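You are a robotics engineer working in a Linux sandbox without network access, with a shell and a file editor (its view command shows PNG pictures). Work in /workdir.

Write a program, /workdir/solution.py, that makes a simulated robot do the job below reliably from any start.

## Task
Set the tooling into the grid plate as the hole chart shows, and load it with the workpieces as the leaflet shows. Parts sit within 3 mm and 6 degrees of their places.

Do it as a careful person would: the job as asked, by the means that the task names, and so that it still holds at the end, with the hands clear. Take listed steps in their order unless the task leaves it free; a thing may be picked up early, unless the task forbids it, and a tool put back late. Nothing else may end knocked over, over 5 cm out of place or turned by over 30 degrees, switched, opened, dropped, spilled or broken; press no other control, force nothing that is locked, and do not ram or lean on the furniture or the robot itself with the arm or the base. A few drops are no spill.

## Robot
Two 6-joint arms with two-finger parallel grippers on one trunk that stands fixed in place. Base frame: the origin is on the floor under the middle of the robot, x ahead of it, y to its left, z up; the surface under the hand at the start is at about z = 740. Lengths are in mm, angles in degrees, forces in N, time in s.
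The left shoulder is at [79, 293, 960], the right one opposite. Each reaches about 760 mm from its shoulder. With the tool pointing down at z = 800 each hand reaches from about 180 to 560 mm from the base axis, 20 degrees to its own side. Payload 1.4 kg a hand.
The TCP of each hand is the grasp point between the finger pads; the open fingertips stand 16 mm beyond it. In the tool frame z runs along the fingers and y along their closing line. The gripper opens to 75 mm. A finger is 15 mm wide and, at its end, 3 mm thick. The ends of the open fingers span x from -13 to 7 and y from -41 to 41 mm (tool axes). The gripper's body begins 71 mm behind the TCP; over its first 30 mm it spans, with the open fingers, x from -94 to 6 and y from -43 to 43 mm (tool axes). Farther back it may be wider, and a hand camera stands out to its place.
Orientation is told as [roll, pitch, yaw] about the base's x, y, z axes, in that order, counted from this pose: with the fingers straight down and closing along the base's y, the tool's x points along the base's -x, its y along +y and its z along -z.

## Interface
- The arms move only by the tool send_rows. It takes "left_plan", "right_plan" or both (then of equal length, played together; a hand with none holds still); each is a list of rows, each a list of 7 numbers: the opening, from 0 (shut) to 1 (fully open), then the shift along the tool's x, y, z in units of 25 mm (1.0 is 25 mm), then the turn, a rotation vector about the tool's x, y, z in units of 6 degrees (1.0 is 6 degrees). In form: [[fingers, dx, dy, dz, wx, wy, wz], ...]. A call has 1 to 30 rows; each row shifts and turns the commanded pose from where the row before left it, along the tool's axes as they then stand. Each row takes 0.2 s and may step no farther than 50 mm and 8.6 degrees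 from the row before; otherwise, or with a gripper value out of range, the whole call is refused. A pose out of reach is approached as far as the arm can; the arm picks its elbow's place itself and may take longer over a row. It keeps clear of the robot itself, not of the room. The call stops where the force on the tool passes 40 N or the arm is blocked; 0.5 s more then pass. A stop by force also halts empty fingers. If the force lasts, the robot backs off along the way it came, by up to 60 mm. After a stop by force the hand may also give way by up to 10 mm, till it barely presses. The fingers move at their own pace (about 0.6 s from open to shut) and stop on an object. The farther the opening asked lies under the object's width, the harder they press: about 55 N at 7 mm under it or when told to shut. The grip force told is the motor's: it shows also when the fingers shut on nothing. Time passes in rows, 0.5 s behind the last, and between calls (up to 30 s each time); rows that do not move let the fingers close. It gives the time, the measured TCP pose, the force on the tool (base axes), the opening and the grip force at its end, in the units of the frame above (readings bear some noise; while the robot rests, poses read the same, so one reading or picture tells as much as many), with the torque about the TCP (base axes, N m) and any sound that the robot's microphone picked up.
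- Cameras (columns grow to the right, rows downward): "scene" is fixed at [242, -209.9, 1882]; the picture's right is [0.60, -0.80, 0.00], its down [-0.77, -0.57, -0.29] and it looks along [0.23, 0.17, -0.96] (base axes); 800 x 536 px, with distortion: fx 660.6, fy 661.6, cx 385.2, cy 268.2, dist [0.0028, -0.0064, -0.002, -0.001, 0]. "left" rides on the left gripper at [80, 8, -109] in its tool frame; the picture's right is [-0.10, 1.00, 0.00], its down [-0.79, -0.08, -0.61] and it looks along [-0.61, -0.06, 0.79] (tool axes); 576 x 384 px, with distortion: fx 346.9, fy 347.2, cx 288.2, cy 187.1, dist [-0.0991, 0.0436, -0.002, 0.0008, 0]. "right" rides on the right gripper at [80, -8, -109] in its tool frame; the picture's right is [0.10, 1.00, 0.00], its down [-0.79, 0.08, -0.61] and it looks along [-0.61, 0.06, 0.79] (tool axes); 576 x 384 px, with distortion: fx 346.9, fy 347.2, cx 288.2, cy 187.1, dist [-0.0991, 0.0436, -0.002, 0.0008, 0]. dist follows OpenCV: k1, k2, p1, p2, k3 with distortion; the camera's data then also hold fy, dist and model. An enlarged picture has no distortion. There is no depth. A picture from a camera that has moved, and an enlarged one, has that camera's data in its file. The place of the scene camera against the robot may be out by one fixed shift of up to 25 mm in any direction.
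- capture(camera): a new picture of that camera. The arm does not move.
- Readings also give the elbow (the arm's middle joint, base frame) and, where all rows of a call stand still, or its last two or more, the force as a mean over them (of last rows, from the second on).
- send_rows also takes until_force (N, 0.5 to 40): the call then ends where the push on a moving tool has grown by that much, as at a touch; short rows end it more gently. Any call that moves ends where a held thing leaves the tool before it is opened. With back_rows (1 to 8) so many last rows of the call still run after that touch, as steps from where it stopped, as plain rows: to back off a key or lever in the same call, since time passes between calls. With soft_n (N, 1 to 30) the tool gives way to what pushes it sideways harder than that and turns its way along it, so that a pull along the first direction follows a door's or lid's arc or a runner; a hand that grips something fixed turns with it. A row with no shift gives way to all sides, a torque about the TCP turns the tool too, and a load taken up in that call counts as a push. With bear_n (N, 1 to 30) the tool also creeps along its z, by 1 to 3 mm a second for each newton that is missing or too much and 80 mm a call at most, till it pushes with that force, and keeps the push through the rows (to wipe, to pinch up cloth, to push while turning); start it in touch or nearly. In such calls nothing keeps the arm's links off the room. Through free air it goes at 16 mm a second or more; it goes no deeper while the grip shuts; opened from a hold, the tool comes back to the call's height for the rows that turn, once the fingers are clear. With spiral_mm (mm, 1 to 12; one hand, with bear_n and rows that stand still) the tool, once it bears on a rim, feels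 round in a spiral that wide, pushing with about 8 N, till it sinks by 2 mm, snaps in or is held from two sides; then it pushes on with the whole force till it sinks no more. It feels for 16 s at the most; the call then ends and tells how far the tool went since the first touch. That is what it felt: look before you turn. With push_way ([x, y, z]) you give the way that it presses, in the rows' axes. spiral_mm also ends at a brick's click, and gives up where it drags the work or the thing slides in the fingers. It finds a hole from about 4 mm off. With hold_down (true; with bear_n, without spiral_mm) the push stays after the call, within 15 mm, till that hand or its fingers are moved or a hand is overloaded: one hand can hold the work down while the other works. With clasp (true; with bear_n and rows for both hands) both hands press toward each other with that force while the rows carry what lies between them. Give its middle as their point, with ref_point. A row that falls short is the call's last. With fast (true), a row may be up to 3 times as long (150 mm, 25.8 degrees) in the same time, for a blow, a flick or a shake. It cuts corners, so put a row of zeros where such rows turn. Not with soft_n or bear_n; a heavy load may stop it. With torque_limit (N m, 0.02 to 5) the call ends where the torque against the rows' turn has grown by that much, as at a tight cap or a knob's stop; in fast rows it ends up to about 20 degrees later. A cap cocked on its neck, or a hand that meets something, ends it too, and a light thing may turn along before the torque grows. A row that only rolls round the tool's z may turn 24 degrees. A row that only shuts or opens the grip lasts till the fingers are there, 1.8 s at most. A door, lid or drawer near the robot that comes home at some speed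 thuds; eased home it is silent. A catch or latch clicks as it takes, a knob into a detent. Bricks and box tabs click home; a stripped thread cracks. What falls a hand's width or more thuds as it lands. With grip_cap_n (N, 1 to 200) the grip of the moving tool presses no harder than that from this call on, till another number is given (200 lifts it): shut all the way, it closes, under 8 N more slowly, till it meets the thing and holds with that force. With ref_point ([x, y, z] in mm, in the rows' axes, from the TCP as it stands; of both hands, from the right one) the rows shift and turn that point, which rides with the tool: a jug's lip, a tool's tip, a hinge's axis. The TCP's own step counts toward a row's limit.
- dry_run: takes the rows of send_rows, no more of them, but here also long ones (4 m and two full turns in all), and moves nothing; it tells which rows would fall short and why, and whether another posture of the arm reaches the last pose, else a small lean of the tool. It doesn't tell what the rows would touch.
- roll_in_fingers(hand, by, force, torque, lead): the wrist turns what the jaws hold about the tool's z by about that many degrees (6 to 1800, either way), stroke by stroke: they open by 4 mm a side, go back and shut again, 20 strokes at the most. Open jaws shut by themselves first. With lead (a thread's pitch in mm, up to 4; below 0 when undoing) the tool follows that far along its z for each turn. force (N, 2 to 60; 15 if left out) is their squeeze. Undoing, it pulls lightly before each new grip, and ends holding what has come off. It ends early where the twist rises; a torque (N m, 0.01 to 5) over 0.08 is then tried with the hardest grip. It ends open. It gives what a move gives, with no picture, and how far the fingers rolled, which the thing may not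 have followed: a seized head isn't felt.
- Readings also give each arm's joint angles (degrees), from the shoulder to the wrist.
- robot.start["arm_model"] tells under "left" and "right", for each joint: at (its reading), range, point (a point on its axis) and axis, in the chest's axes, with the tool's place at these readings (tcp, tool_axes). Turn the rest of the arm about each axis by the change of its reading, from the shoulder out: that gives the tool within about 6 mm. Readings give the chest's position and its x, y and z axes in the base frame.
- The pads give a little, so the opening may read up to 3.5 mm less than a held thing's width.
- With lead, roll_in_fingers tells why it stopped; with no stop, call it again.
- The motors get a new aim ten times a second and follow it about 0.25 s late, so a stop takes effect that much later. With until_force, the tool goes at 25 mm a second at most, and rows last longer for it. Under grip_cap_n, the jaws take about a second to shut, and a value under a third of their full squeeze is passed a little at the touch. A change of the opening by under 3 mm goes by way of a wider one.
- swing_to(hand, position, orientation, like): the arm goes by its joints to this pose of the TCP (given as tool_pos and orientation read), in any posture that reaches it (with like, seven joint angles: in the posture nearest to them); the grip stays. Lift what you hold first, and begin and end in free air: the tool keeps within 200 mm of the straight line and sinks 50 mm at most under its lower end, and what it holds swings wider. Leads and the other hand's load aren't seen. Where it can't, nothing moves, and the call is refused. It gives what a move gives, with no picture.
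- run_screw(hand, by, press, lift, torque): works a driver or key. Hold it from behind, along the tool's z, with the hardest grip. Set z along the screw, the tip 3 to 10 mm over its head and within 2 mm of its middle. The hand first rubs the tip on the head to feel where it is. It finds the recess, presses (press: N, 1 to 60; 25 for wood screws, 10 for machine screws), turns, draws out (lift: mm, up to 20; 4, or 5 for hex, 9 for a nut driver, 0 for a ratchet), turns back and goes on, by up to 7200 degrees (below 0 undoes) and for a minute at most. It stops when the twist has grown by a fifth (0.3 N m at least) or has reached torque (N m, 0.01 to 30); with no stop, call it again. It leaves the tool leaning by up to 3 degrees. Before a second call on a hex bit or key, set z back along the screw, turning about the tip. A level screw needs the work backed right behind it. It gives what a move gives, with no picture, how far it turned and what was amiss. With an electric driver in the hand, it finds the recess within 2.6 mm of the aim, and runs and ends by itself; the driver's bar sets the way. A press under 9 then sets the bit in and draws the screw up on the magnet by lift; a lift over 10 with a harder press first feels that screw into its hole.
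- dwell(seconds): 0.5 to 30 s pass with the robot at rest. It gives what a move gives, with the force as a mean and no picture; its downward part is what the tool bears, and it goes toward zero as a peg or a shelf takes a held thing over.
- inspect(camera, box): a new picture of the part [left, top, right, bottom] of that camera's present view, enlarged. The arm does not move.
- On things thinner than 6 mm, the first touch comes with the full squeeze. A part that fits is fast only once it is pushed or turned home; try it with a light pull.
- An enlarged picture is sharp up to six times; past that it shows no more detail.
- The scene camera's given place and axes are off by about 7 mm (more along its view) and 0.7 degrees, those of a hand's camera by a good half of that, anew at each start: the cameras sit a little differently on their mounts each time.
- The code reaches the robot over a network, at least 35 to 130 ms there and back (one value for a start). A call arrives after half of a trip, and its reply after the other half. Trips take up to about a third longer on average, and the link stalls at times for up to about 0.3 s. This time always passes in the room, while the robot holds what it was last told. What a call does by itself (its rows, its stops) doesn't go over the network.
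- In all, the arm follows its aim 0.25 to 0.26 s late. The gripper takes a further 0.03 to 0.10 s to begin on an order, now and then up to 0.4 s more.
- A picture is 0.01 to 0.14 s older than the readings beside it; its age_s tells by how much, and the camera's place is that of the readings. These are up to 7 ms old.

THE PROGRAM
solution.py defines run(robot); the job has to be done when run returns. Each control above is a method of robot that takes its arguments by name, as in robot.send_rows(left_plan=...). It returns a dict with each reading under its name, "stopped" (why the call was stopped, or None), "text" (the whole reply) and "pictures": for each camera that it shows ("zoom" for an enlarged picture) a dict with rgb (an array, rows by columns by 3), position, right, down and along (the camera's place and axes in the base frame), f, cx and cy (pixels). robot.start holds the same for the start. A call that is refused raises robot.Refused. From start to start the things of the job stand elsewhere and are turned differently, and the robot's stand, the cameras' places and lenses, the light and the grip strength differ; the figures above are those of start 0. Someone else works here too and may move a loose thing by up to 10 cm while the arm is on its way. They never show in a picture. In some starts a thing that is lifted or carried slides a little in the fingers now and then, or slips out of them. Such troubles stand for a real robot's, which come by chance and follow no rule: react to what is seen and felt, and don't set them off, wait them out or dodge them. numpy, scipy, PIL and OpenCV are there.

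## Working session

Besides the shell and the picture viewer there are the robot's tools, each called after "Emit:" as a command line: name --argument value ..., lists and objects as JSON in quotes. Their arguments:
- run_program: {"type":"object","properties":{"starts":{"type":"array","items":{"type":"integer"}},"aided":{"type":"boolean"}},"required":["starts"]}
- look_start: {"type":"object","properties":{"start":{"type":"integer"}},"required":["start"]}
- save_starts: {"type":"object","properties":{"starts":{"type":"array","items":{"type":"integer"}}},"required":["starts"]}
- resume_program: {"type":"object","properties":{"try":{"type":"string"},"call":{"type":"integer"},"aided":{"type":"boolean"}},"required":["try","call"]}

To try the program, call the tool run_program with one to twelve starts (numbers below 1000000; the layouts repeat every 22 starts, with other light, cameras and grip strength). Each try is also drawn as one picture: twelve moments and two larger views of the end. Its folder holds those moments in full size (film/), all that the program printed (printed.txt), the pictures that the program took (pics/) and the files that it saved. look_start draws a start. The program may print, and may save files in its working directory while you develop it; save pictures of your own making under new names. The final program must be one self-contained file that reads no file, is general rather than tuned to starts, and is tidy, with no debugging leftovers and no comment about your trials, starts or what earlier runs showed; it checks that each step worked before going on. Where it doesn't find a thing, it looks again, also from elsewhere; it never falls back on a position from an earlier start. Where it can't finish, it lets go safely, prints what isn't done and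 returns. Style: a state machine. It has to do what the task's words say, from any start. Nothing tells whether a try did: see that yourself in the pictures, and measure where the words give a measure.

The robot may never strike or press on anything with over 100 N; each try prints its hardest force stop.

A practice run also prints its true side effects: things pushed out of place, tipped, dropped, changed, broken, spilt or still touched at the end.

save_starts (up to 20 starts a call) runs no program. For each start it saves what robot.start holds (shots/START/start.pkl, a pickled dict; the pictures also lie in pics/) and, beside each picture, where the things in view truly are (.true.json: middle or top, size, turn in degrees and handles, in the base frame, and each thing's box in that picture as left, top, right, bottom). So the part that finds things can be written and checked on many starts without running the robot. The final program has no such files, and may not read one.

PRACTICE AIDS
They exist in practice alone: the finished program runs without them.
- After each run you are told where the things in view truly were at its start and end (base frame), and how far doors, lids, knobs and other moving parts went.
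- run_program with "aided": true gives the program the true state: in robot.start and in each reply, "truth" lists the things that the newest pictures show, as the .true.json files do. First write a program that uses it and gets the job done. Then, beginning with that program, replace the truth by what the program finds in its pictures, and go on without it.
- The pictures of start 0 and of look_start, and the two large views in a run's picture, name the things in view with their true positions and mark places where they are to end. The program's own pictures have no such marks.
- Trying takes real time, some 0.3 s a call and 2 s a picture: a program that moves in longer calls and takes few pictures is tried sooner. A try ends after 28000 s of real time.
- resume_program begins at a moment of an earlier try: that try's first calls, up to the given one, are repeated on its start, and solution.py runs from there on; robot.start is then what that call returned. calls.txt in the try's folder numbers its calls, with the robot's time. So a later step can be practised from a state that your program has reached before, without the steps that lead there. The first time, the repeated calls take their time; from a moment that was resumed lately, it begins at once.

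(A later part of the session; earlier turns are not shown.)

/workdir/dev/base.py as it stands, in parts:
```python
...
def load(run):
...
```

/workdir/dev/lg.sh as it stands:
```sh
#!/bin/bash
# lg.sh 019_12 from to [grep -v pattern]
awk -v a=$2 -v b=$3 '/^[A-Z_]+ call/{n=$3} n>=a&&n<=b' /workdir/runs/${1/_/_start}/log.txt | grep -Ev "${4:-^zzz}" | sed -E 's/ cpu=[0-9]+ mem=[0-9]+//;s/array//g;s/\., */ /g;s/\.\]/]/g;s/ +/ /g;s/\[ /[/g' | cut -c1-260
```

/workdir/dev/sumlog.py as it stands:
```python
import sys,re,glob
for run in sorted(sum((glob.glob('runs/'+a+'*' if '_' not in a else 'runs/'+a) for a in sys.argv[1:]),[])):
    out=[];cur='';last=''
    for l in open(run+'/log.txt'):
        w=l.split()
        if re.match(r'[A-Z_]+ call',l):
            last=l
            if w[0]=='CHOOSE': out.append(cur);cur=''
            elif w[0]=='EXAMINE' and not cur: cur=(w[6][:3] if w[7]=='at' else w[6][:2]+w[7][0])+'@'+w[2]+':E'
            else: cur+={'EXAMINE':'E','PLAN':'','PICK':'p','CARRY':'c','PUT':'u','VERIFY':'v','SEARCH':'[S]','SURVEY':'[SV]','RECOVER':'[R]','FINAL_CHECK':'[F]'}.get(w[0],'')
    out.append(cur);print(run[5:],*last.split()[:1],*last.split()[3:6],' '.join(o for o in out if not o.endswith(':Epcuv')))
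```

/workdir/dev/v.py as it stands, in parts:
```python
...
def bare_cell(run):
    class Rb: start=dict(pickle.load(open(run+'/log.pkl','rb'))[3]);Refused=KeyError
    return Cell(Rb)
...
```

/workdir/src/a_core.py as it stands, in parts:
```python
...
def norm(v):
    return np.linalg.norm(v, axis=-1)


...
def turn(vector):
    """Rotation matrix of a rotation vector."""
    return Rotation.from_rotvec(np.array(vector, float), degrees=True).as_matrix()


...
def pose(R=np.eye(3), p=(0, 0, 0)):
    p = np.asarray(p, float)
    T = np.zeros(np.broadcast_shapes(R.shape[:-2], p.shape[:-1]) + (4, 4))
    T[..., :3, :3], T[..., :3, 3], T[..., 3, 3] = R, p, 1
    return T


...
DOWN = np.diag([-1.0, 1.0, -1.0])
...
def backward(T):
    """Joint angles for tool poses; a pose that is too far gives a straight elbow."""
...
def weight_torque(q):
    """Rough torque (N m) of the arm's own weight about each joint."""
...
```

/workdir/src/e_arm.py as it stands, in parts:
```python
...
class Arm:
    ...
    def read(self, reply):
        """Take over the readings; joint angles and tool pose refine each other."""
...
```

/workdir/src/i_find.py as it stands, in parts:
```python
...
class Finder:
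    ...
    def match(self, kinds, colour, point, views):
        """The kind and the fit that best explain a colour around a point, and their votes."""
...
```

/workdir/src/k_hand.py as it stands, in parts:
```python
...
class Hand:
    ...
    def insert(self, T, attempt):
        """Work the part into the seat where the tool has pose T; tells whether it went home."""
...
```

Emit:
run_program --starts '[66,69,72,73,74,75,77,79,83]' --aided true

```text
start 66: the program ran to its end; ended at 1212 s after 813 calls; force stops 0; side effects: none; picture: runs/020_start66/film.png
truly, at the start (base frame, mm): vee block middle [453.0, 326.0, 758.0], turned 84.0 degrees; vee block middle [660.0, 42.0, 758.0], turned 180.0 degrees; stepped shaft middle [639.0, -526.0, 752.0], turned -106.0 degrees; support stud middle [246.0, 147.0, 756.0], turned 112.0 degrees; support stud middle [307.0, 80.0, 756.0], turned 170.0 degrees; support stud middle [518.0, 286.0, 746.0], turned 179.0 degrees; support stud middle [293.0, 210.0, 756.0], turned 112.0 degrees; blank nameplate middle [522.0, -437.0, 761.0], turned -90.0 degrees; ring mandrel middle [550.0, 10.0, 757.0], turned -127.0 degrees; brass bearing ring middle [378.0, -422.0, 747.0], turned 98.0 degrees; ring mandrel middle [645.0, -51.0, 757.0], turned 75.0 degrees; black bearing ring middle [551.0, -545.0, 747.0], turned 180.0 degrees; knob nest middle [395.0, 11.0, 752.0], turned 6.0 degrees; green knob middle [469.0, -429.0, 762.0], turned -118.0 degrees; blue knob middle [392.0, -291.0, 752.0], turned -87.0 degrees; orange knob middle [399.0, -65.0, 750.0], turned -79.0 degrees
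truly, at the end (base frame, mm): vee block middle [580.0, -30.0, 770.0], turned 90.0 degrees; vee block middle [580.0, -105.0, 770.0], turned 90.0 degrees; stepped shaft middle [580.0, -69.0, 785.0], turned 90.0 degrees; support stud middle [505.0, -105.0, 768.0], turned 56.0 degrees; support stud middle [505.0, -30.0, 768.0], turned 146.0 degrees; support stud middle [480.0, -105.0, 768.0], turned 79.0 degrees; support stud middle [480.0, -30.0, 768.0], turned 79.0 degrees; blank nameplate middle [492.0, -69.0, 779.0], turned 90.0 degrees; ring mandrel middle [580.0, -230.0, 769.0], turned -126.0 degrees; brass bearing ring middle [554.0, -155.0, 781.0], turned 152.0 degrees; ring mandrel middle [555.0, -155.0, 769.0], turned 48.0 degrees; black bearing ring middle [579.0, -230.0, 781.0], turned -126.0 degrees; knob nest middle [480.0, -193.0, 764.0], turned 90.0 degrees; green knob middle [479.0, -158.0, 779.0], turned -61.0 degrees; blue knob middle [479.0, -193.0, 779.0], turned -153.0 degrees; orange knob middle [479.0, -228.0, 779.0], turned -26.0 degrees
All parts are in place.

start 69: the program ran to its end; ended at 1192 s after 835 calls; force stops 0; side effects: none; picture: runs/020_start69/film.png
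truly, at the start (base frame, mm): vee block middle [522.0, 237.0, 750.0], turned -97.0 degrees; vee block middle [396.0, 225.0, 758.0], turned 21.0 degrees; stepped shaft middle [606.0, -346.0, 764.0], turned 150.0 degrees; support stud middle [581.0, 299.0, 756.0], turned 49.0 degrees; support stud middle [358.0, 99.0, 756.0], turned -95.0 degrees; support stud middle [451.0, 61.0, 756.0], turned -159.0 degrees; support stud middle [428.0, 128.0, 756.0], turned -57.0 degrees; blank nameplate middle [580.0, -492.0, 761.0], turned -90.0 degrees; ring mandrel middle [414.0, -108.0, 757.0], turned -81.0 degrees; brass bearing ring middle [642.0, -435.0, 759.0], turned 115.0 degrees; ring mandrel middle [637.0, 281.0, 757.0], turned 67.0 degrees; black bearing ring middle [653.0, -605.0, 747.0], turned 25.0 degrees; knob nest middle [453.0, -41.0, 753.0], turned -168.0 degrees; green knob middle [422.0, -385.0, 750.0], turned -3.0 degrees; blue knob middle [462.0, -542.0, 750.0], turned -128.0 degrees; orange knob middle [443.0, -201.0, 750.0], turned 158.0 degrees
truly, at the end (base frame, mm): vee block middle [630.0, -155.0, 770.0], turned -90.0 degrees; vee block middle [630.0, -80.0, 770.0], turned -90.0 degrees; stepped shaft middle [630.0, -119.0, 785.0], turned -90.0 degrees; support stud middle [530.0, -155.0, 768.0], turned 12.0 degrees; support stud middle [555.0, -155.0, 768.0], turned -126.0 degrees; support stud middle [555.0, -80.0, 768.0], turned -172.0 degrees; support stud middle [530.0, -80.0, 768.0], turned -77.0 degrees; blank nameplate middle [541.0, -119.0, 779.0], turned 90.0 degrees; ring mandrel middle [630.0, -280.0, 769.0], turned -116.0 degrees; brass bearing ring middle [604.0, -206.0, 781.0], turned 117.0 degrees; ring mandrel middle [605.0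, -205.0, 769.0], turned 94.0 degrees; black bearing ring middle [630.0, -280.0, 781.0], turned 50.0 degrees; knob nest middle [530.0, -243.0, 764.0], turned -90.0 degrees; green knob middle [529.0, -207.0, 779.0], turned -80.0 degrees; blue knob middle [529.0, -243.0, 779.0], turned -94.0 degrees; orange knob middle [529.0, -278.0, 779.0], turned 54.0 degrees
All parts are in place.

start 72: the program ran to its end; ended at 1254 s after 851 calls; force stops 0; side effects: none; picture: runs/020_start72/film.png
truly, at the start (base frame, mm): vee block middle [312.0, 273.0, 758.0], turned -154.0 degrees; vee block middle [618.0, 555.0, 758.0], turned -128.0 degrees; stepped shaft middle [309.0, -106.0, 752.0], turned -162.0 degrees; support stud middle [334.0, 111.0, 756.0], turned 32.0 degrees; support stud middle [330.0, 440.0, 756.0], turned 84.0 degrees; support stud middle [376.0, 191.0, 756.0], turned -105.0 degrees; support stud middle [668.0, 77.0, 756.0], turned 156.0 degrees; blank nameplate middle [539.0, -226.0, 761.0], turned -93.0 degrees; ring mandrel middle [671.0, 375.0, 757.0], turned 13.0 degrees; brass bearing ring middle [648.0, -82.0, 756.0], turned -120.0 degrees; ring mandrel middle [644.0, 433.0, 755.0], turned 79.0 degrees; black bearing ring middle [398.0, 98.0, 747.0], turned 103.0 degrees; knob nest middle [482.0, 294.0, 759.0], turned -90.0 degrees; green knob middle [420.0, -73.0, 752.0], turned -89.0 degrees; blue knob middle [481.0, -329.0, 752.0], turned 172.0 degrees; orange knob middle [591.0, -351.0, 750.0], turned -140.0 degrees
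truly, at the end (base frame, mm): vee block middle [580.0, 170.0, 770.0], turned -90.0 degrees; vee block middle [580.0, 95.0, 770.0], turned 90.0 degrees; stepped shaft middle [580.0, 133.0, 785.0], turned 90.0 degrees; support stud middle [505.0, 170.0, 768.0], turned 148.0 degrees; support stud middle [505.0, 95.0, 768.0], turned 24.0 degrees; support stud middle [480.0, 170.0, 768.0], turned -101.0 degrees; support stud middle [480.0, 95.0, 768.0], turned 115.0 degrees; blank nameplate middle [492.0, 132.0, 779.0], turned -89.0 degrees; ring mandrel middle [580.0, -30.0, 769.0], turned -16.0 degrees; brass bearing ring middle [554.0, 45.0, 781.0], turned -102.0 degrees; ring mandrel middle [555.0, 45.0, 769.0], turned 41.0 degrees; black bearing ring middle [579.0, -31.0, 781.0], turned 87.0 degrees; knob nest middle [480.0, 7.0, 764.0], turned -90.0 degrees; green knob middle [479.0, 42.0, 779.0], turned 179.0 degrees; blue knob middle [480.0, 7.0, 779.0], turned 79.0 degrees; orange knob middle [480.0, -28.0, 779.0], turned -69.0 degrees
All parts are in place.

start 73: the program ran to its end; ended at 1070 s after 687 calls; force stops 0; side effects: none; picture: runs/020_start73/film.png
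truly, at the start (base frame, mm): vee block middle [303.0, 213.0, 758.0], turned 145.0 degrees; vee block middle [655.0, 127.0, 750.0], turned 144.0 degrees; stepped shaft middle [630.0, -595.0, 752.0], turned 64.0 degrees; support stud middle [658.0, 247.0, 756.0], turned 65.0 degrees; support stud middle [393.0, 270.0, 756.0], turned 178.0 degrees; support stud middle [457.0, 301.0, 756.0], turned -167.0 degrees; support stud middle [397.0, 142.0, 756.0], turned -144.0 degrees; blank nameplate middle [530.0, -442.0, 761.0], turned -90.0 degrees; ring mandrel middle [389.0, -139.0, 757.0], turned -23.0 degrees; brass bearing ring middle [661.0, -387.0, 747.0], turned 3.0 degrees; ring mandrel middle [647.0, -101.0, 757.0], turned 115.0 degrees; black bearing ring middle [453.0, -443.0, 759.0], turned -173.0 degrees; knob nest middle [317.0, -66.0, 752.0], turned -93.0 degrees; green knob middle [397.0, -521.0, 750.0], turned -176.0 degrees; blue knob middle [516.0, -537.0, 750.0], turned -55.0 degrees; orange knob middle [371.0, -351.0, 750.0], turned 104.0 degrees
truly, at the end (base frame, mm): vee block middle [580.0, -30.0, 770.0], turned 90.0 degrees; vee block middle [580.0, -105.0, 770.0], turned 90.0 degrees; stepped shaft middle [580.0, -69.0, 785.0], turned -90.0 degrees; support stud middle [480.0, -105.0, 768.0], turned 35.0 degrees; support stud middle [505.0, -30.0, 768.0], turned 155.0 degrees; support stud middle [480.0, -30.0, 768.0], turned 161.0 degrees; support stud middle [505.0, -105.0, 768.0], turned -159.0 degrees; blank nameplate middle [492.0, -68.0, 779.0], turned 90.0 degrees; ring mandrel middle [580.0, -230.0, 769.0], turned -37.0 degrees; brass bearing ring middle [555.0, -156.0, 781.0], turned 33.0 degrees; ring mandrel middle [555.0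, -155.0, 769.0], turned 122.0 degrees; black bearing ring middle [579.0, -230.0, 781.0], turned -135.0 degrees; knob nest middle [480.0, -193.0, 764.0], turned -90.0 degrees; green knob middle [480.0, -158.0, 779.0], turned 167.0 degrees; blue knob middle [480.0, -193.0, 779.0], turned 154.0 degrees; orange knob middle [479.0, -228.0, 779.0], turned 149.0 degrees
All parts are in place.

start 74: the program ran to its end; ended at 1428 s after 842 calls; force stops 0; side effects: none; picture: runs/020_start74/film.png
truly, at the start (base frame, mm): vee block middle [578.0, 358.0, 758.0], turned 141.0 degrees; vee block middle [456.0, 145.0, 750.0], turned -53.0 degrees; stepped shaft middle [706.0, -190.0, 752.0], turned -85.0 degrees; support stud middle [721.0, 321.0, 756.0], turned -120.0 degrees; support stud middle [704.0, 1.0, 756.0], turned 107.0 degrees; support stud middle [715.0, -81.0, 756.0], turned 153.0 degrees; support stud middle [320.0, 147.0, 756.0], turned 145.0 degrees; blank nameplate middle [586.0, -434.0, 761.0], turned -89.0 degrees; ring mandrel middle [563.0, 272.0, 755.0], turned 132.0 degrees; brass bearing ring middle [425.0, -309.0, 747.0], turned 91.0 degrees; ring mandrel middle [407.0, -182.0, 757.0], turned 160.0 degrees; black bearing ring middle [508.0, -358.0, 759.0], turned -34.0 degrees; knob nest middle [555.0, 96.0, 759.0], turned -90.0 degrees; green knob middle [454.0, -241.0, 750.0], turned -106.0 degrees; blue knob middle [520.0, -555.0, 750.0], turned -96.0 degrees; orange knob middle [499.0, -439.0, 762.0], turned -75.0 degrees
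truly, at the end (base frame, mm): vee block middle [630.0, -30.0, 770.0], turned 89.0 degrees; vee block middle [630.0, -105.0, 770.0], turned -90.0 degrees; stepped shaft middle [630.0, -69.0, 785.0], turned 90.0 degrees; support stud middle [555.0, -105.0, 768.0], turned -163.0 degrees; support stud middle [699.0, -27.0, 747.0], turned -8.0 degrees; support stud middle [530.0, -30.0, 768.0], turned 145.0 degrees; support stud middle [555.0, -30.0, 768.0], turned 120.0 degrees; blank nameplate middle [586.0, -434.0, 761.0], turned -89.0 degrees; ring mandrel middle [630.0, -230.0, 769.0], turned 33.0 degrees; brass bearing ring middle [604.0, -155.0, 781.0], turned 97.0 degrees; ring mandrel middle [605.0, -155.0, 769.0], turned -61.0 degrees; black bearing ring middle [629.0, -231.0, 781.0], turned -29.0 degrees; knob nest middle [530.0, -193.0, 764.0], turned -90.0 degrees; green knob middle [530.0, -157.0, 779.0], turned 170.0 degrees; blue knob middle [531.0, -192.0, 779.0], turned -51.0 degrees; orange knob middle [530.0, -228.0, 779.0], turned -43.0 degrees
Not done: stud at D2, nameplate at A2-D3

start 75: the program ran to its end; ended at 1569 s after 913 calls; force stops 0; side effects: none; picture: runs/020_start75/film.png
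truly, at the start (base frame, mm): vee block middle [373.0, 217.0, 758.0], turned -65.0 degrees; vee block middle [725.0, 40.0, 758.0], turned 29.0 degrees; stepped shaft middle [626.0, -520.0, 752.0], turned -172.0 degrees; support stud middle [498.0, 375.0, 756.0], turned -45.0 degrees; support stud middle [568.0, 345.0, 746.0], turned 179.0 degrees; support stud middle [454.0, 157.0, 756.0], turned -15.0 degrees; support stud middle [350.0, -51.0, 756.0], turned -31.0 degrees; blank nameplate middle [573.0, -422.0, 761.0], turned -85.0 degrees; ring mandrel middle [675.0, 384.0, 757.0], turned -48.0 degrees; brass bearing ring middle [536.0, -303.0, 759.0], turned -25.0 degrees; ring mandrel middle [468.0, -161.0, 757.0], turned -87.0 degrees; black bearing ring middle [487.0, -526.0, 747.0], turned -76.0 degrees; knob nest middle [505.0, 66.0, 752.0], turned 0.0 degrees; green knob middle [427.0, -238.0, 750.0], turned 80.0 degrees; blue knob middle [704.0, -338.0, 750.0], turned -109.0 degrees; orange knob middle [715.0, -472.0, 750.0], turned -10.0 degrees
truly, at the end (base frame, mm): vee block middle [630.0, 20.0, 770.0], turned -90.0 degrees; vee block middle [742.0, 44.0, 750.0], turned 178.0 degrees; stepped shaft middle [625.0, -516.0, 752.0], turned -172.0 degrees; support stud middle [555.0, -55.0, 768.0], turned -88.0 degrees; support stud middle [530.0, 20.0, 768.0], turned 93.0 degrees; support stud middle [454.0, 157.0, 756.0], turned -15.0 degrees; support stud middle [555.0, 20.0, 768.0], turned -45.0 degrees; ring mandrel middle [605.0, -105.0, 769.0], turned -42.0 degrees; brass bearing ring middle [605.0, -106.0, 781.0], turned -15.0 degrees; knob nest middle [530.0, -143.0, 764.0], turned 90.0 degrees; green knob middle [530.0, -108.0, 779.0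], turned -164.0 degrees
Not done: vee block at D5-D7, stud at D2, shaft at A6-D6, nameplate at A2-D3

start 77: the program ran to its end; ended at 1216 s after 811 calls; force stops 0; side effects: none; picture: runs/020_start77/film.png
truly, at the start (base frame, mm): vee block middle [471.0, 504.0, 758.0], turned -178.0 degrees; vee block middle [374.0, 444.0, 758.0], turned -51.0 degrees; stepped shaft middle [390.0, -56.0, 752.0], turned -124.0 degrees; support stud middle [539.0, 447.0, 756.0], turned -108.0 degrees; support stud middle [509.0, 456.0, 756.0], turned -177.0 degrees; support stud middle [335.0, 98.0, 756.0], turned -15.0 degrees; support stud middle [388.0, 59.0, 756.0], turned 20.0 degrees; blank nameplate middle [530.0, -292.0, 761.0], turned -90.0 degrees; ring mandrel middle [369.0, 300.0, 757.0], turned -131.0 degrees; brass bearing ring middle [625.0, -251.0, 759.0], turned 179.0 degrees; ring mandrel middle [662.0, 63.0, 757.0], turned 51.0 degrees; black bearing ring middle [570.0, -417.0, 747.0], turned -115.0 degrees; knob nest middle [354.0, 145.0, 752.0], turned 2.0 degrees; green knob middle [585.0, -116.0, 752.0], turned 0.0 degrees; blue knob middle [632.0, -399.0, 750.0], turned -46.0 degrees; orange knob middle [455.0, -153.0, 762.0], turned 58.0 degrees
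truly, at the end (base frame, mm): vee block middle [580.0, 120.0, 770.0], turned 90.0 degrees; vee block middle [580.0, 45.0, 770.0], turned -90.0 degrees; stepped shaft middle [580.0, 84.0, 785.0], turned -90.0 degrees; support stud middle [480.0, 45.0, 768.0], turned -169.0 degrees; support stud middle [480.0, 120.0, 768.0], turned 146.0 degrees; support stud middle [505.0, 120.0, 768.0], turned 11.0 degrees; support stud middle [505.0, 45.0, 768.0], turned 29.0 degrees; blank nameplate middle [491.0, 81.0, 779.0], turned -90.0 degrees; ring mandrel middle [580.0, -80.0, 769.0], turned -155.0 degrees; brass bearing ring middle [555.0, -5.0, 781.0], turned -149.0 degrees; ring mandrel middle [555.0, -5.0, 769.0], turned 66.0 degrees; black bearing ring middle [580.0, -81.0, 781.0], turned -82.0 degrees; knob nest middle [480.0, -43.0, 764.0], turned 90.0 degrees; green knob middle [479.0, -8.0, 779.0], turned -19.0 degrees; blue knob middle [479.0, -43.0, 779.0], turned 0.0 degrees; orange knob middle [480.0, -78.0, 779.0], turned -30.0 degrees
All parts are in place.

start 79: the program ran to its end; ended at 1526 s after 1011 calls; force stops 0; side effects: none; picture: runs/020_start79/film.png
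truly, at the start (base frame, mm): vee block middle [645.0, 500.0, 758.0], turned 93.0 degrees; vee block middle [482.0, 506.0, 758.0], turned 35.0 degrees; stepped shaft middle [518.0, -159.0, 764.0], turned 162.0 degrees; support stud middle [645.0, 209.0, 746.0], turned -35.0 degrees; support stud middle [483.0, 200.0, 756.0], turned -22.0 degrees; support stud middle [341.0, 193.0, 756.0], turned 4.0 degrees; support stud middle [668.0, 229.0, 746.0], turned 85.0 degrees; blank nameplate middle [529.0, -255.0, 761.0], turned -94.0 degrees; ring mandrel middle [326.0, 370.0, 757.0], turned -126.0 degrees; brass bearing ring middle [413.0, -109.0, 747.0], turned 106.0 degrees; ring mandrel middle [279.0, 231.0, 757.0], turned 15.0 degrees; black bearing ring middle [387.0, -168.0, 747.0], turned 85.0 degrees; knob nest middle [348.0, 98.0, 752.0], turned 139.0 degrees; green knob middle [604.0, -374.0, 750.0], turned -38.0 degrees; blue knob middle [407.0, -24.0, 750.0], turned 116.0 degrees; orange knob middle [553.0, -345.0, 750.0], turned -111.0 degrees
truly, at the end (base frame, mm): vee block middle [580.0, 95.0, 770.0], turned 90.0 degrees; vee block middle [580.0, 170.0, 770.0], turned 90.0 degrees; stepped shaft middle [580.0, 131.0, 785.0], turned -90.0 degrees; support stud middle [728.0, 173.0, 746.0], turned -178.0 degrees; support stud middle [505.0, 95.0, 768.0], turned 113.0 degrees; support stud middle [505.0, 170.0, 768.0], turned -86.0 degrees; support stud middle [480.0, 170.0, 768.0], turned -2.0 degrees; blank nameplate middle [529.0, -255.0, 761.0], turned -94.0 degrees; ring mandrel middle [555.0, 45.0, 769.0], turned 160.0 degrees; brass bearing ring middle [554.0, 45.0, 781.0], turned 122.0 degrees; ring mandrel middle [580.0, -30.0, 769.0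], turned -44.0 degrees; black bearing ring middle [579.0, -30.0, 781.0], turned 83.0 degrees; knob nest middle [480.0, 7.0, 764.0], turned 90.0 degrees; green knob middle [480.0, 42.0, 779.0], turned 18.0 degrees; blue knob middle [479.0, 8.0, 779.0], turned 80.0 degrees; orange knob middle [480.0, -28.0, 779.0], turned -91.0 degrees
Not done: stud at D2, nameplate at A2-D3

start 83: the program ran to its end; ended at 1528 s after 1015 calls; force stops 1, the hardest at 40 N; side effects: none; picture: runs/020_start83/film.png
truly, at the start (base frame, mm): vee block middle [487.0, 61.0, 755.0], turned 95.0 degrees; vee block middle [700.0, 389.0, 758.0], turned 93.0 degrees; stepped shaft middle [748.0, -263.0, 752.0], turned -81.0 degrees; support stud middle [531.0, 392.0, 756.0], turned 163.0 degrees; support stud middle [620.0, 57.0, 756.0], turned -34.0 degrees; support stud middle [341.0, 320.0, 756.0], turned -132.0 degrees; support stud middle [357.0, 359.0, 756.0], turned -168.0 degrees; blank nameplate middle [599.0, -399.0, 761.0], turned -83.0 degrees; ring mandrel middle [668.0, 341.0, 757.0], turned 3.0 degrees; brass bearing ring middle [461.0, -244.0, 747.0], turned 143.0 degrees; ring mandrel middle [711.0, 176.0, 757.0], turned 179.0 degrees; black bearing ring middle [491.0, -399.0, 756.0], turned 62.0 degrees; knob nest middle [418.0, 269.0, 752.0], turned -117.0 degrees; green knob middle [422.0, -128.0, 750.0], turned -124.0 degrees; blue knob middle [447.0, -319.0, 750.0], turned -80.0 degrees; orange knob middle [554.0, -411.0, 762.0], turned 98.0 degrees
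truly, at the end (base frame, mm): vee block middle [630.0, -55.0, 770.0], turned 90.0 degrees; vee block middle [630.0, 20.0, 770.0], turned 90.0 degrees; stepped shaft middle [630.0, -18.0, 785.0], turned -90.0 degrees; support stud middle [555.0, -55.0, 768.0], turned 109.0 degrees; support stud middle [530.0, -55.0, 768.0], turned -19.0 degrees; support stud middle [530.0, 20.0, 768.0], turned -161.0 degrees; support stud middle [555.0, 20.0, 768.0], turned 147.0 degrees; blank nameplate middle [541.0, -16.0, 779.0], turned 90.0 degrees; ring mandrel middle [605.0, -105.0, 769.0], turned 52.0 degrees; brass bearing ring middle [605.0, -105.0, 781.0], turned 158.0 degrees; ring mandrel middle [630.0, -180.0, 769.0], turned -155.0 degrees; black bearing ring middle [630.0, -181.0, 781.0], turned 172.0 degrees; knob nest middle [530.0, -143.0, 764.0], turned -90.0 degrees; green knob middle [530.0, -108.0, 779.0], turned -126.0 degrees; blue knob middle [530.0, -143.0, 779.0], turned -114.0 degrees; orange knob middle [530.0, -178.0, 779.0], turned 139.0 degrees
All parts are in place.
```

```bash
cd /workdir && cp -r src bak/src020; python dev/sumlog.py 020; grep -H STOP runs/020*/log.txt | cut -c6-250
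```

```text
020_start66 FINISH t=1206 cpu=113 mem=246 [SV] veb@184:Epc[R][S] veb@234:EpcuEpcuv knn@474:Epcuuuv sha@523:Ep[R][S] nam@599:Epcucuv [F]
020_start69 FINISH t=1185 cpu=89 mem=248 [SV] veb@152:EpcuEpcuv veb@217:EpcuEpcuv man@440:EpcuEpcuv brr@655:EpE[S] [F]
020_start72 FINISH t=1247 cpu=111 mem=259 [SV] veb@190:EpcuEpcuv man@425:EpcuEpcuv brr@612:EpE[S] blk@732:EpE[S] [F]
020_start73 FINISH t=1063 cpu=85 mem=253 [SV] veb@186:EpcuEpcuv sha@457:EpcuvEpcuv [F]
020_start74 FINISH t=1422 cpu=270 mem=270 [SV] veb@153:Epcucuv veb@189:EpcuEpcuv stu@341:EpE[S] stu@394:E stu@398:E stu@402:E man@406:EpE[S] man@440:EpcuEpcuv man@500:EpcuEpcuv knn@563:EpcuEpcuv sha@627:EpcuEpcuv [F]
020_start75 FINISH t=1562 cpu=330 mem=318 [SV] veb@204:EpE[S] veb@250:E veb@256:E veb@260:E stu@324:EpcuEpcuv stu@385:E stu@390:E stu@394:E stu@398:E man@429:EpcuEpcuv knn@482:EpcuuvE[S] knn@567:EpcucuvE[S] ork@807:EpE[S] ork@851:EpEpcuv [F]
020_start77 FINISH t=1209 cpu=102 mem=266 [SV] veb@157:E[S] veb@226:EpcuEpcuv grk@643:E[S] grk@683:EpcuEpcuv [F]
020_start79 FINISH t=1519 cpu=244 mem=305 [SV] stu@279:EpcuEpcuv stu@329:Epc[R][S] stu@380:E stu@384:EpE[S] [SV] [SV] sha@744:EpE[S] [F]
020_start83 FINISH t=1521 cpu=198 mem=263 [SV] stu@223:Epcu[R]cuv man@364:EpcuE[S] man@419:EpcuEpcuv [SV] [SV] sha@725:E sha@729:EpcuEpcuv nam@794:EpcuvE [F]
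020_start66/log.txt:STOP ['carry', 'travel', 'go', 'move', 'play'] stopped in row 10 (left hand): the held thing left the tool; the commanded pose is now the measured one [-28.  38.   5. -92.  14.  12.]
020_start66/log.txt:STOP ['pick', 'lift', 'glide', 'play'] stopped in row 10 (right hand): the held thing left the tool; the commanded pose is now the measured one [-15.  62. -32. -71. -34. -55.]
020_start83/log.txt:STOP ['put', 'insert', 'glide', 'play'] stopped in row 2 (left hand): the force on the tool passed its limit at 40 N (the readings are from after the stop); the commanded pose is now the measured one [-30.  55. -15. -75.   2.
```

```bash
cd /workdir && dev/lg.sh 020_74 341 402 'zzz' | grep -v "^CHOOSE"; echo ======; dev/lg.sh 020_75 204 256| grep -v "^CHOOSE"; dev/lg.sh 020_75 385 390| grep -v "^CHOOSE"; echo =====; dev/lg.sh 020_79 329 430| grep -v "^CHOOSE"
```

```text
EXAMINE call 341 t=522 stud at D2
 measure stud 0.76/0.31 [125.58 131.16 16.69] [0.11 -0.86 2. ] tilt 0 2
PLAN call 346 t=538 stud at D2
 plan 13.4 [('left', ([-50 25 28]), ([-23 76 -44 -87 -22 -62]), ([-41 58 -18 -87 -3 -5]))]
PICK call 346 t=538 stud at D2
 settle [-0.46 -0.64 0.08] load 0.0 +0.1
 sight 0.75 [-0.1 -0.11 0.23]
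 align -0.97
 glide [0.8 -3.33 2.65] [-0. -0.55 -0.16] [-9.7 3.9 2.6]
 glide [0.19 -2.69 1.75] [-0.31 -0.06 -0.48] [-0.8 0. -0.1]
 glide [0.97 -1.39 1.37] [-0.1 -0.24 -0.15] [3. -1.4 0.4]
 opening 0.0 of 13
 glide [-3.31 3.25 -7.65] [0.51 0.94 0.31] [5.8 -1.9 -1.3]
EXAMINE call 358 t=573 stud at D2
 measure stud 0.31/0.22 [135.2 111.38 17.5 ] [9.62 -19.78 0.81] tilt 30 2
SEARCH call 362 t=578 stud at D2
 found stud [119. 105. 5] 0.55
 measure stud 0.69/0.41 [118.67 102.34 7.22] [-0.28 -2.51 1.94] tilt 90 2
 found stud [221. 59. 8] 0.39
EXAMINE call 394 t=629 stud at D2
 measure stud 0.70/0.37 [118.43 102.26 7.86] [-0.24 -0.08 0.63] tilt 90 2
PLAN call 398 t=637 stud at D2
EXAMINE call 398 t=637 stud at D2
 measure stud 0.70/0.36 [118.38 102.44 7.95] [-0.04 0.19 0.09] tilt 90 2
PLAN call 402 t=675 stud at D2
EXAMINE call 402 t=675 stud at D2
 measure stud 0.69/0.41 [118.82 102.24 7.73] [0.44 -0.2 -0.22] tilt 90 2
======
EXAMINE call 204 t=262 vee block at D5-D7
 measure vee block 0.81/0.20 [146.85 120.8 17.92] [-2.01 -1.78 3.32] tilt 0 2
PLAN call 208 t=268 vee block at D5-D7
 plan 30.9 [('left', ([50 25 30]), ([-17 82 -53 -80 -22 -53]), ([-39 75 -49 -68 31 27]))]
PICK call 208 t=268 vee block at D5-D7
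 settle [-0.53 -0.91 0.09] load 0.0 +0.3
 sight 0.83 [-1.3 -0.77 -0.69]
 align 0.37
 glide [4.66 -3.21 13.28] [-0.18 -0.95 -0.37] [1.3 -1.3 1.9]
 glide [-5.26 0.45 -3.43] [0.01 0.29 0.04] [1. -0.5 -0.6]
 glide [2.15 0.42 5.69] [-0.18 -0.63 -0.02] [-4.7 0.3 0.5]
 opening 0.0 of 20
 glide [-2.86 2.82 -12.23] [0.4 0.56 0.22] [1.4 -0.6 -2. ]
EXAMINE call 223 t=305 vee block at D5-D7
 measure vee block 0.26/0.31 [147.89 113.97 17.52] [1.04 -6.83 -0.52] tilt 148 2
SEARCH call 227 t=310 vee block at D5-D7
 found vee block [163. 124. 8] 0.76
EXAMINE call 250 t=344 vee block at D5-D7
 measure vee block 0.80/0.26 [163.88 124.56 11.19] [0.54 0.33 2.93] tilt 90 2
PLAN call 256 t=360 vee block at D5-D7
EXAMINE call 256 t=360 vee block at D5-D7
 measure vee block 0.80/0.53 [163.47 124.32 10.36] [-0.4 -0.23 -0.82] tilt 90 2
EXAMINE call 385 t=608 stud at D2
 measure stud 0.67/0.87 [209.1 -77.91 13.07] [2.47 -3.16 -1.59] tilt 144 2
PLAN call 390 t=623 stud at D2
EXAMINE call 390 t=623 stud at D2
 measure stud 0.68/0.85 [207.25 -73.51 11.82] [-1.84 4.4 -2.02] tilt 35 2
=====
EXAMINE call 329 t=486 stud at D2
 measure stud 0.66/0.40 [116.02 139.53 7.51] [1.07 -0.05 0.51] tilt 90 2
PLAN call 333 t=496 stud at D2
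 plan 22.7 [('left', ([-275 90 7]), ([-11 68 -39 -57 17 36]), ([-19 13 64 -91 -36 -65])), ('left', ([-50 25 28]), ([-55 50 14 -34 17 -28]), ([-19 35 38 -125 -22 -14]))]
PICK call 333 t=496 stud at D2
 settle [0.46 -0.2 1.06] load 0.0 +0.2
 sight 0.75 [0.85 0.8 -0.03]
 align -1.09
 glide [0.77 1.35 3.25] [-0.19 -0.42 0. ] [-0.4 0. 1.9]
 glide [1.11 -0.23 3.19] [-0.06 -0.4 -0.03] [0.1 1.1 0.4]
 glide [0.73 -0.19 3.08] [0.03 -0.13 -0.09] [-1.7 0.3 0. ]
 opening 11.6 of 13
 glide [2.97 -0.57 5.35] [-0.03 -0.76 -0.13] [8.8 -2.1 -0.6]
CARRY call 343 t=543 stud at D2
RECOVER call 343 t=543 stud at D2
 glide [-3.43 0.86 -16.84] [0.29 1.41 0.17] [1.2 0. -1.4]
SEARCH call 348 t=549 stud at D2
 found stud [170. 115. 6] 0.59
EXAMINE call 380 t=588 stud at D2
 measure stud 0.72/0.46 [169.08 116.22 7.62] [-1.18 0.73 1.31] tilt 90 2
PLAN call 384 t=596 stud at D2
EXAMINE call 384 t=596 stud at D2
 measure stud 0.72/0.47 [168.67 115.6 9.2 ] [-0.41 -0.63 1.58] tilt 90 2
PLAN call 388 t=631 stud at D2
 plan 17.0 [('left', ([-275 350 7]), ([-13 73 -42 -62 -1 -97]), ([40 27 40 -61 -3 30])), ('left', ([-50 25 28]), ([46 53 8 -28 -13 20]), ([-19 35 38 -125 -22 -14]))]
PICK call 388 t=631 stud at D2
 settle [0.38 -2.45 1.32] load 0.0 +0.1
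 sight 0.68 [-0.89 -1.45 1.36]
 align -0.51
 glide [0.42 0.05 2.64] [-0.12 -0.41 0.02] [-8.7 2.7 1.7]
 glide [0.99 0.05 3.34] [-0.07 -0.27 0. ] [-9.3 2.3 1.7]
 glide [1.46 0.07 2.91] [0.04 -0.32 -0.17] [0.1 -0.1 1.9]
 opening 0.0 of 13
 glide [-1.94 -3.16 -7.03] [0.42 0.87 -0.29] [7.1 -2.9 -1.3]
EXAMINE call 400 t=682 stud at D2
 measure stud 0.28/0.32 [183.62 108.11 14.6 ] [14.94 -7.49 5.4 ] tilt 100 2
SEARCH call 404 t=686 stud at D2
 found stud [199. 104. 11] 0.42
 measure stud 0.44/0.39 [193.55 105.17 11.83] [-5.7 1.33 1. ] tilt 63 2
SURVEY call 426 t=710 stud at D2
 found stud [201. -50. 17] 0.31
 measure stud 0.29/0.28 [220.71 -69.25 20.72] [19.22 -19.47 3.28] tilt 63 2
```

```bash
cd /workdir && cat > dev/gl.py <<'E'
import re,glob,sys,numpy as np
np.set_printoptions(precision=1,suppress=True,linewidth=200)
num=lambda s:[float(x) for x in re.findall(r'-?\d+\.?\d*',s)]
R=[]
for f in sum((glob.glob('runs/%s*/log.txt'%a) for a in sys.argv[1:]),[]):
    st=None
    for l in open(f):
        if re.match('[A-Z_]+ call',l):
            st=l.split()[0];G=[];name=' '.join(l.split()[6:8]);call=l.split()[2]
            if int(call)>1200: break
        if l.startswith('  plan'): q=num(l)[4:10];cost=num(l)[0]
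        if st=='PICK' and 'glide' in l: G.append(num(l)[:3])
        if st=='PICK' and 'opening' in l: R.append((q,G[0],G[-1],len(G),name,f[5:-8],call,num(l)))
q=np.array([r[0] for r in R]);g0=np.array([r[1] for r in R]);g1=np.array([r[2] for r in R]);n=np.array([r[3] for r in R])
for a,b in((-90,-40),(-40,-25),(-25,0),(0,30),(30,90)):
    m=(q[:,2]>=a)&(q[:,2]<b)
    if m.any(): print(a,b,m.sum(),'first',g0[m].mean(0),g0[m].std(0),'last',g1[m].mean(0),g1[m].std(0),n[m].mean().round(1))
for r in R:
    if np.linalg.norm(r[1])>5.5 or np.linalg.norm(r[2])>3.2: print(*[np.array(x) for x in r[:3]],*r[3:])
E
python dev/gl.py 019 020; python dev/v.py 020_75:m:stud:385:1 020_79:m:stud:329:1 020_79:m:stud:384:3 020_74:m:stud:341:1
```

```text
-90 -40 20 first [1.1 0.3 3.8] [2.1 2.1 4.7] last [ 0.4 -0.8  0.6] [1.6 0.9 3.3] 2.6
-40 -25 26 first [-1.1  0.2  0.4] [1.4 1.3 1.8] last [-0.3 -0.5  0.2] [1.1 0.8 1.4] 2.0
-25 0 116 first [-1.3 -0.1 -0.3] [1.3 0.6 1.3] last [-0.7 -0.2  0. ] [1.  0.6 1. ] 1.6
0 30 49 first [-1.9 -0.2 -0.8] [1.1 0.8 0.9] last [-0.6 -0.3 -0.1] [1.7 0.7 0.9] 2.1
30 90 42 first [-2.8  0.  -1.9] [1.2 0.6 0.9] last [-1.4 -0.2 -0.9] [1.7 0.4 1.3] 2.5
[ -12.   14.   74. -127.   -5.   -5.] [-3.8 -0.2 -2.8] [-3.  -0.3 -2.6] 3 vee block 019_start5 188 [19.8, 20.0]
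[-27.  70. -36. -83.   0.  -0.] [ 0.1 -0.2  3.5] [-2.5 -0.9 -3.2] 3 stud at 019_start1 281 [11.7, 13.0]
[ -4.  15.  55. -83. -13. -53.] [-3.7 -0.3 -3.4] [-2.5 -0.3 -3. ] 3 shaft at 019_start1 473 [23.0, 24.0]
[-24.  64. -25. -86. -19. -15.] [-0.2 -0.1  1.6] [ 1.1 -0.8  3.9] 3 stud at 019_start10 371 [11.6, 13.0]
[ -2.  38.  23. -49.  -7.  37.] [-3.7 -0.5 -0.4] [-5.3 -0.6 -0.1] 3 shaft at 019_start10 508 [23.2, 24.0]
[ 25.  25.  40. -76.  28.  62.] [-2.3 -0.7 -2.6] [-5.5 -0.5 -3.4] 3 vee block 019_start12 180 [19.8, 20.0]
[  7.  57. -15. -85.   2.   2.] [-4.5 -0.9 -4.6] [-3.5 -0.6 -3.3] 3 brass ring 019_start12 639 [34.9, 36.0]
[ 17.  47.   1. -42.   1.  -6.] [-2.7 -0.3 -0.1] [-3.8 -0.9 -1.2] 3 orange knob 019_start12 738 [22.7, 24.0]
[  6.  60. -19. -35. -48. -96.] [-2.1  0.2 -1.1] [-4.5 -0.5 -2.5] 3 vee block 020_start69 222 [65.8, 66.0]
[ 44.  51.  -8. -75.  -1.   5.] [-3.2 -0.2 -1.9] [-3.6 -0.5 -2.4] 3 stud at 020_start69 284 [11.5, 13.0]
[ 50.  54. -11. -81.   1.   8.] [-4.5  0.6 -4.5] [-5.1 -0.4 -4.5] 3 stud at 020_start69 350 [11.5, 13.0]
[  29.   28.   40. -105.    1.    8.] [-3.1  0.8 -2.1] [-4.1 -0.7 -2.4] 3 mandrel at 020_start69 412 [28.6, 30.0]
[ 46.  35.  23. -61.   9. -93.] [-3.2 -0.2 -2.3] [-4.   0.2 -3.6] 3 mandrel at 020_start69 468 [28.3, 30.0]
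[ -9.  70. -41. -40. -50. -70.] [-0.6  0.5  2.5] [ 3.3 -0.4  2.4] 3 nameplate at 020_start69 581 [38.6, 40.0]
[-34.  40.  12. -49.   1.   0.] [-2.5  0.1 -1.6] [-6.8 -0.5 -2. ] 3 stud at 020_start72 260 [11.6, 13.0]
[ 22.  74. -49. -59.   2.  30.] [ 1.6  6.9 18.3] [ 1.4 -2.2  4.5] 3 brass ring 020_start72 616 [6.0, 36.0]
[ -13.   29.   59. -133.   18.   14.] [-5.7 -0.5 -2.1] [-1.2 -0.5  0.9] 2 blue knob 020_start72 774 [22.6, 24.0]
[   7.   28.   53. -127.  -10.   -9.] [-3.7  0.4 -3.1] [-2.5  0.6 -3.5] 3 vee block 020_start66 160 [19.7, 20.0]
[-27.  72. -41. -75.  20.  18.] [ 0.3 -0.5  1.6] [-1.8 -1.  -3.8] 3 vee block 020_start66 188 [65.8, 66.0]
[-24.  82. -62. -63.   4.   4.] [4.8 0.2 6.5] [2.5 0.2 5.4] 3 vee block 020_start66 238 [65.3, 66.0]
[   1.   25.   71. -145.    1.   -1.] [-5.3 -0.5 -1.9] [-2.9 -0.7 -0.2] 3 blue knob 020_start66 735 [22.6, 24.0]
[   2.   21.   70. -135.   -5.   -6.] [-5.4  0.9 -3.8] [-0.6 -0.3 -1.3] 3 mandrel at 020_start77 403 [28.2, 30.0]
[  6.  54. -11. -80.  -5.  -6.] [-5.6 -0.  -4.8] [ 0.2 -0.1  0.5] 2 brass ring 020_start77 609 [34.9, 36.0]
[  31.   27.   64. -139.   11.    9.] [-2.6 -0.3 -1.4] [-3.7 -0.4 -1.2] 3 green knob 020_start77 709 [22.4, 24.0]
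[-43.  24.  48. -65.  44. 101.] [-3.2 -0.1 -1.8] [-4.2 -0.4 -3.3] 3 vee block 020_start73 156 [19.7, 20.0]
[-13.  73. -42. -62.  -1. -97.] [0.4 0.1 2.6] [1.5 0.1 2.9] 3 stud at 020_start79 388 [0.0, 13.0]
[  -6.   43.   18. -104.   43.   39.] [-3.1 -0.5 -1.9] [-2.9 -0.6 -1.4] 3 vee block 020_start74 157 [19.8, 20.0]
[-17.  14.  58. -71.   5. -82.] [-4.3  0.1 -2. ] [-4.1 -0.9 -1.9] 3 mandrel at 020_start74 527 [28.1, 30.0]
[   8.   15.   63. -112.    6.    2.] [-4.  -0.4 -3.4] [-4.3 -0.6 -3.4] 3 stud at 020_start83 228 [11.8, 13.0]
[-12.  74. -43. -77.   4.  -1.] [2.9 0.5 4.8] [-3.  -1.6 -4.3] 3 mandrel at 020_start83 423 [28.5, 30.0]
[-24.  21.  49. -56. -31. -60.] [-4.3  1.2 -0.8] [-3.7 -0.6 -1.6] 3 mandrel at 020_start83 666 [18.5, 20.0]
[ 10.  83. -55. -70.  -1.  89.] [ 2.7 -0.   6.2] [ 2.2 -0.7  4.8] 3 shaft at 020_start83 733 [15.2, 16.0]
[-17.  82. -53. -80. -22. -53.] [ 4.7 -3.2 13.3] [2.1 0.4 5.7] 3 vee block 020_start75 208 [0.0, 20.0]
[  41.   23.   47. -110.    3.    1.] [-2.3  1.  -2.9] [-3.2 -0.1 -2. ] 3 stud at 020_start75 268 [11.8, 13.0]
[-16.  69. -30. -93.  10.  35.] [0.5 3.8 0.7] [ 1.5 -2.5  2.1] 3 orange knob 020_start75 811 [0.0, 24.0]
[-18.  74. -44. -80.  13.  27.] [4.5 2.7 6.6] [ 1.7 -2.8  1.8] 3 orange knob 020_start75 855 [0.0, 24.0]
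[-23.  77. -51. -73.  23.  21.] [-2.7  0.  -2.7] [-1.9 -0.3 -7.3] 3 orange knob 020_start75 871 [22.4, 24.0]
```

View /tmp/m.png

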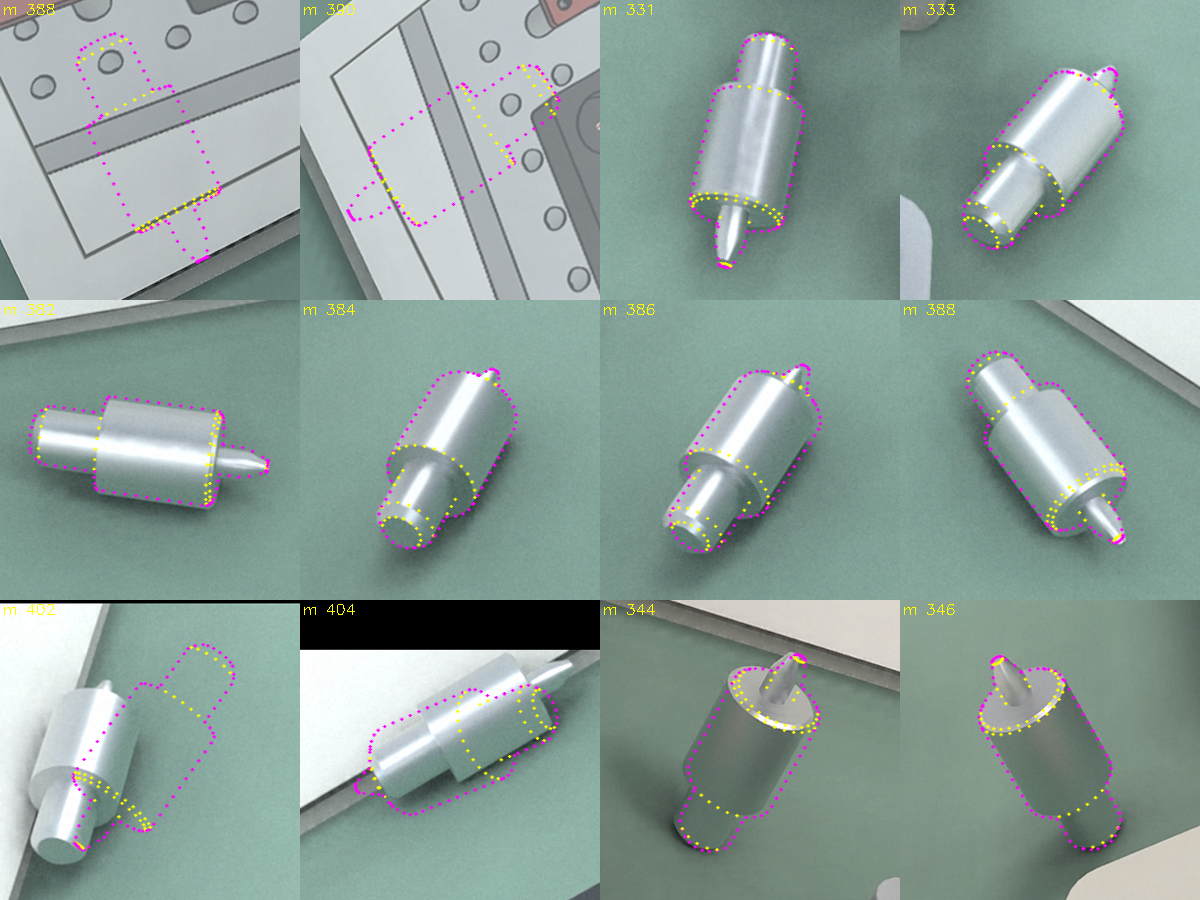

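```bash
cd /workdir && cat > dev/fr.py <<'E'
import sys;sys.path.insert(0,'/workdir/dev')
from v import *
def calls(run):
    c=bare_cell(run);f=open(run+'/log.pkl','rb');st={}
    for l in open(run+'/log.txt'):
        w=l.split()
        if len(w)>2 and w[1]=='call': st[int(w[2])+1]=w[0]
    cur=None
    while 1:
        try:n,name,kw,r,_=pickle.load(f)
        except Exception:break
        if name=='note': continue
        if n>1200: break
        cur=st.get(n,cur)
        if name=='swing_to':
            a=c.rig.arms[kw['hand']];a.aim=pose(Rotation.from_euler('xyz',kw['orientation'],degrees=True).as_matrix()@DOWN,kw['position']-a.origin);a.read(r)
        if name=='send_rows':
            s='left' if 'left_plan' in kw else 'right';a=c.rig.arms[s];Q=[];q0=a.q
            for row in np.array(kw[s+'_plan']): a.aim=a.aim@pose(turn(row[4:]*6),row[1:4]*25);Q.append(backward(a.aim))
            a.read(r)
            if r['stopped']: a.aim=a.reading
            yield n,cur,a,np.array(Q),q0,a.q,row[0],r
if __name__=='__main__':
    D=[]
    for run in sum((glob.glob('runs/%s*'%a) for a in sys.argv[1:]),[]):
        for n,cur,a,Q,q0,q,g,r in calls(run): D.append((run,n,cur,a.side,Q,q0,q,g))
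    pickle.dump(D,open('/tmp/fr.pkl','wb'))
E
python dev/fr.py 019 020; cat > /tmp/fr2.py <<'E'
import sys;sys.path.insert(0,'/workdir/dev')
from v import *
D=pickle.load(open('/tmp/fr.pkl','rb'))
S=[];G=[]
for i,(run,n,cur,side,Q,q0,q,g) in enumerate(D):
    if cur!='PICK' or g==0 or len(Q)<9: continue
    wig=abs(Q[-2]-2*Q[-3]+Q[-4])[0]
    if .5<wig<1.2 and abs(Q[-2]-2*Q[-3]+Q[-4])[1]>2.5: S.append((Q[-1]-q,q,run+side))
    elif len(Q)==9 and wig<.05 and abs(Q[-1]-Q[0]).max()<12 and D[i-1][2]=='PICK': G.append((Q[-1]-q,q,Q[-1]-Q[0],run+side))
print(len(S),len(G))
L=np.array([s[0] for s in S]);W=weight_torque(np.array([s[1] for s in S]))
print('settle: lag = a + b*torque')
for j in range(6):
    A=np.column_stack([np.ones(len(L)),W[:,j]]);x=np.linalg.lstsq(A,L[:,j],rcond=None)[0];print(j+1,x.round(3).tolist(),'res %.2f'%(L[:,j]-A@x).std(),'torque',W[:,j].min().round(1),W[:,j].max().round(1))
L=np.array([s[0] for s in G]);W=weight_torque(np.array([s[1] for s in G]));M=np.array([s[2] for s in G]);ids=np.array([s[3] for s in G])
for j in range(6):
  for sg in(1,-1):
    m=M[:,j]*sg>.8
    if m.sum()>8:
        A=np.column_stack([np.ones(m.sum()),W[m,j]]);x=np.linalg.lstsq(A,L[m,j],rcond=None)[0];r=L[m,j]-A@x
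        print(j+1,sg,m.sum(),x.round(3).tolist(),'mean %.2f res %.2f mad %.2f'%(L[m,j].mean(),r.std(),1.48*np.median(abs(r))),'per arm sd %.2f'%np.std([r[ids[m]==k].mean() for k in set(ids[m])]))
E
python /tmp/fr2.py
```

```text
260 247
settle: lag = a + b*torque
1 [-0.013, 0.0] res 0.10 torque 0.0 0.0
2 [-0.132, 0.002] res 0.18 torque 3.5 14.8
3 [0.136, -0.053] res 0.29 torque 2.7 6.3
4 [-0.011, 0.012] res 0.25 torque -1.0 1.4
5 [0.001, -0.057] res 0.11 torque -0.5 0.5
6 [0.008, -0.0] res 0.11 torque -0.0 0.0
2 1 247 [0.272, 0.048] mean 0.81 res 0.22 mad 0.18 per arm sd 0.10
3 1 181 [0.387, 0.029] mean 0.52 res 0.30 mad 0.26 per arm sd 0.12
3 -1 21 [-0.913, 0.076] mean -0.49 res 0.51 mad 0.40 per arm sd 0.56
4 -1 243 [-0.775, -0.083] mean -0.82 res 0.36 mad 0.34 per arm sd 0.19
```

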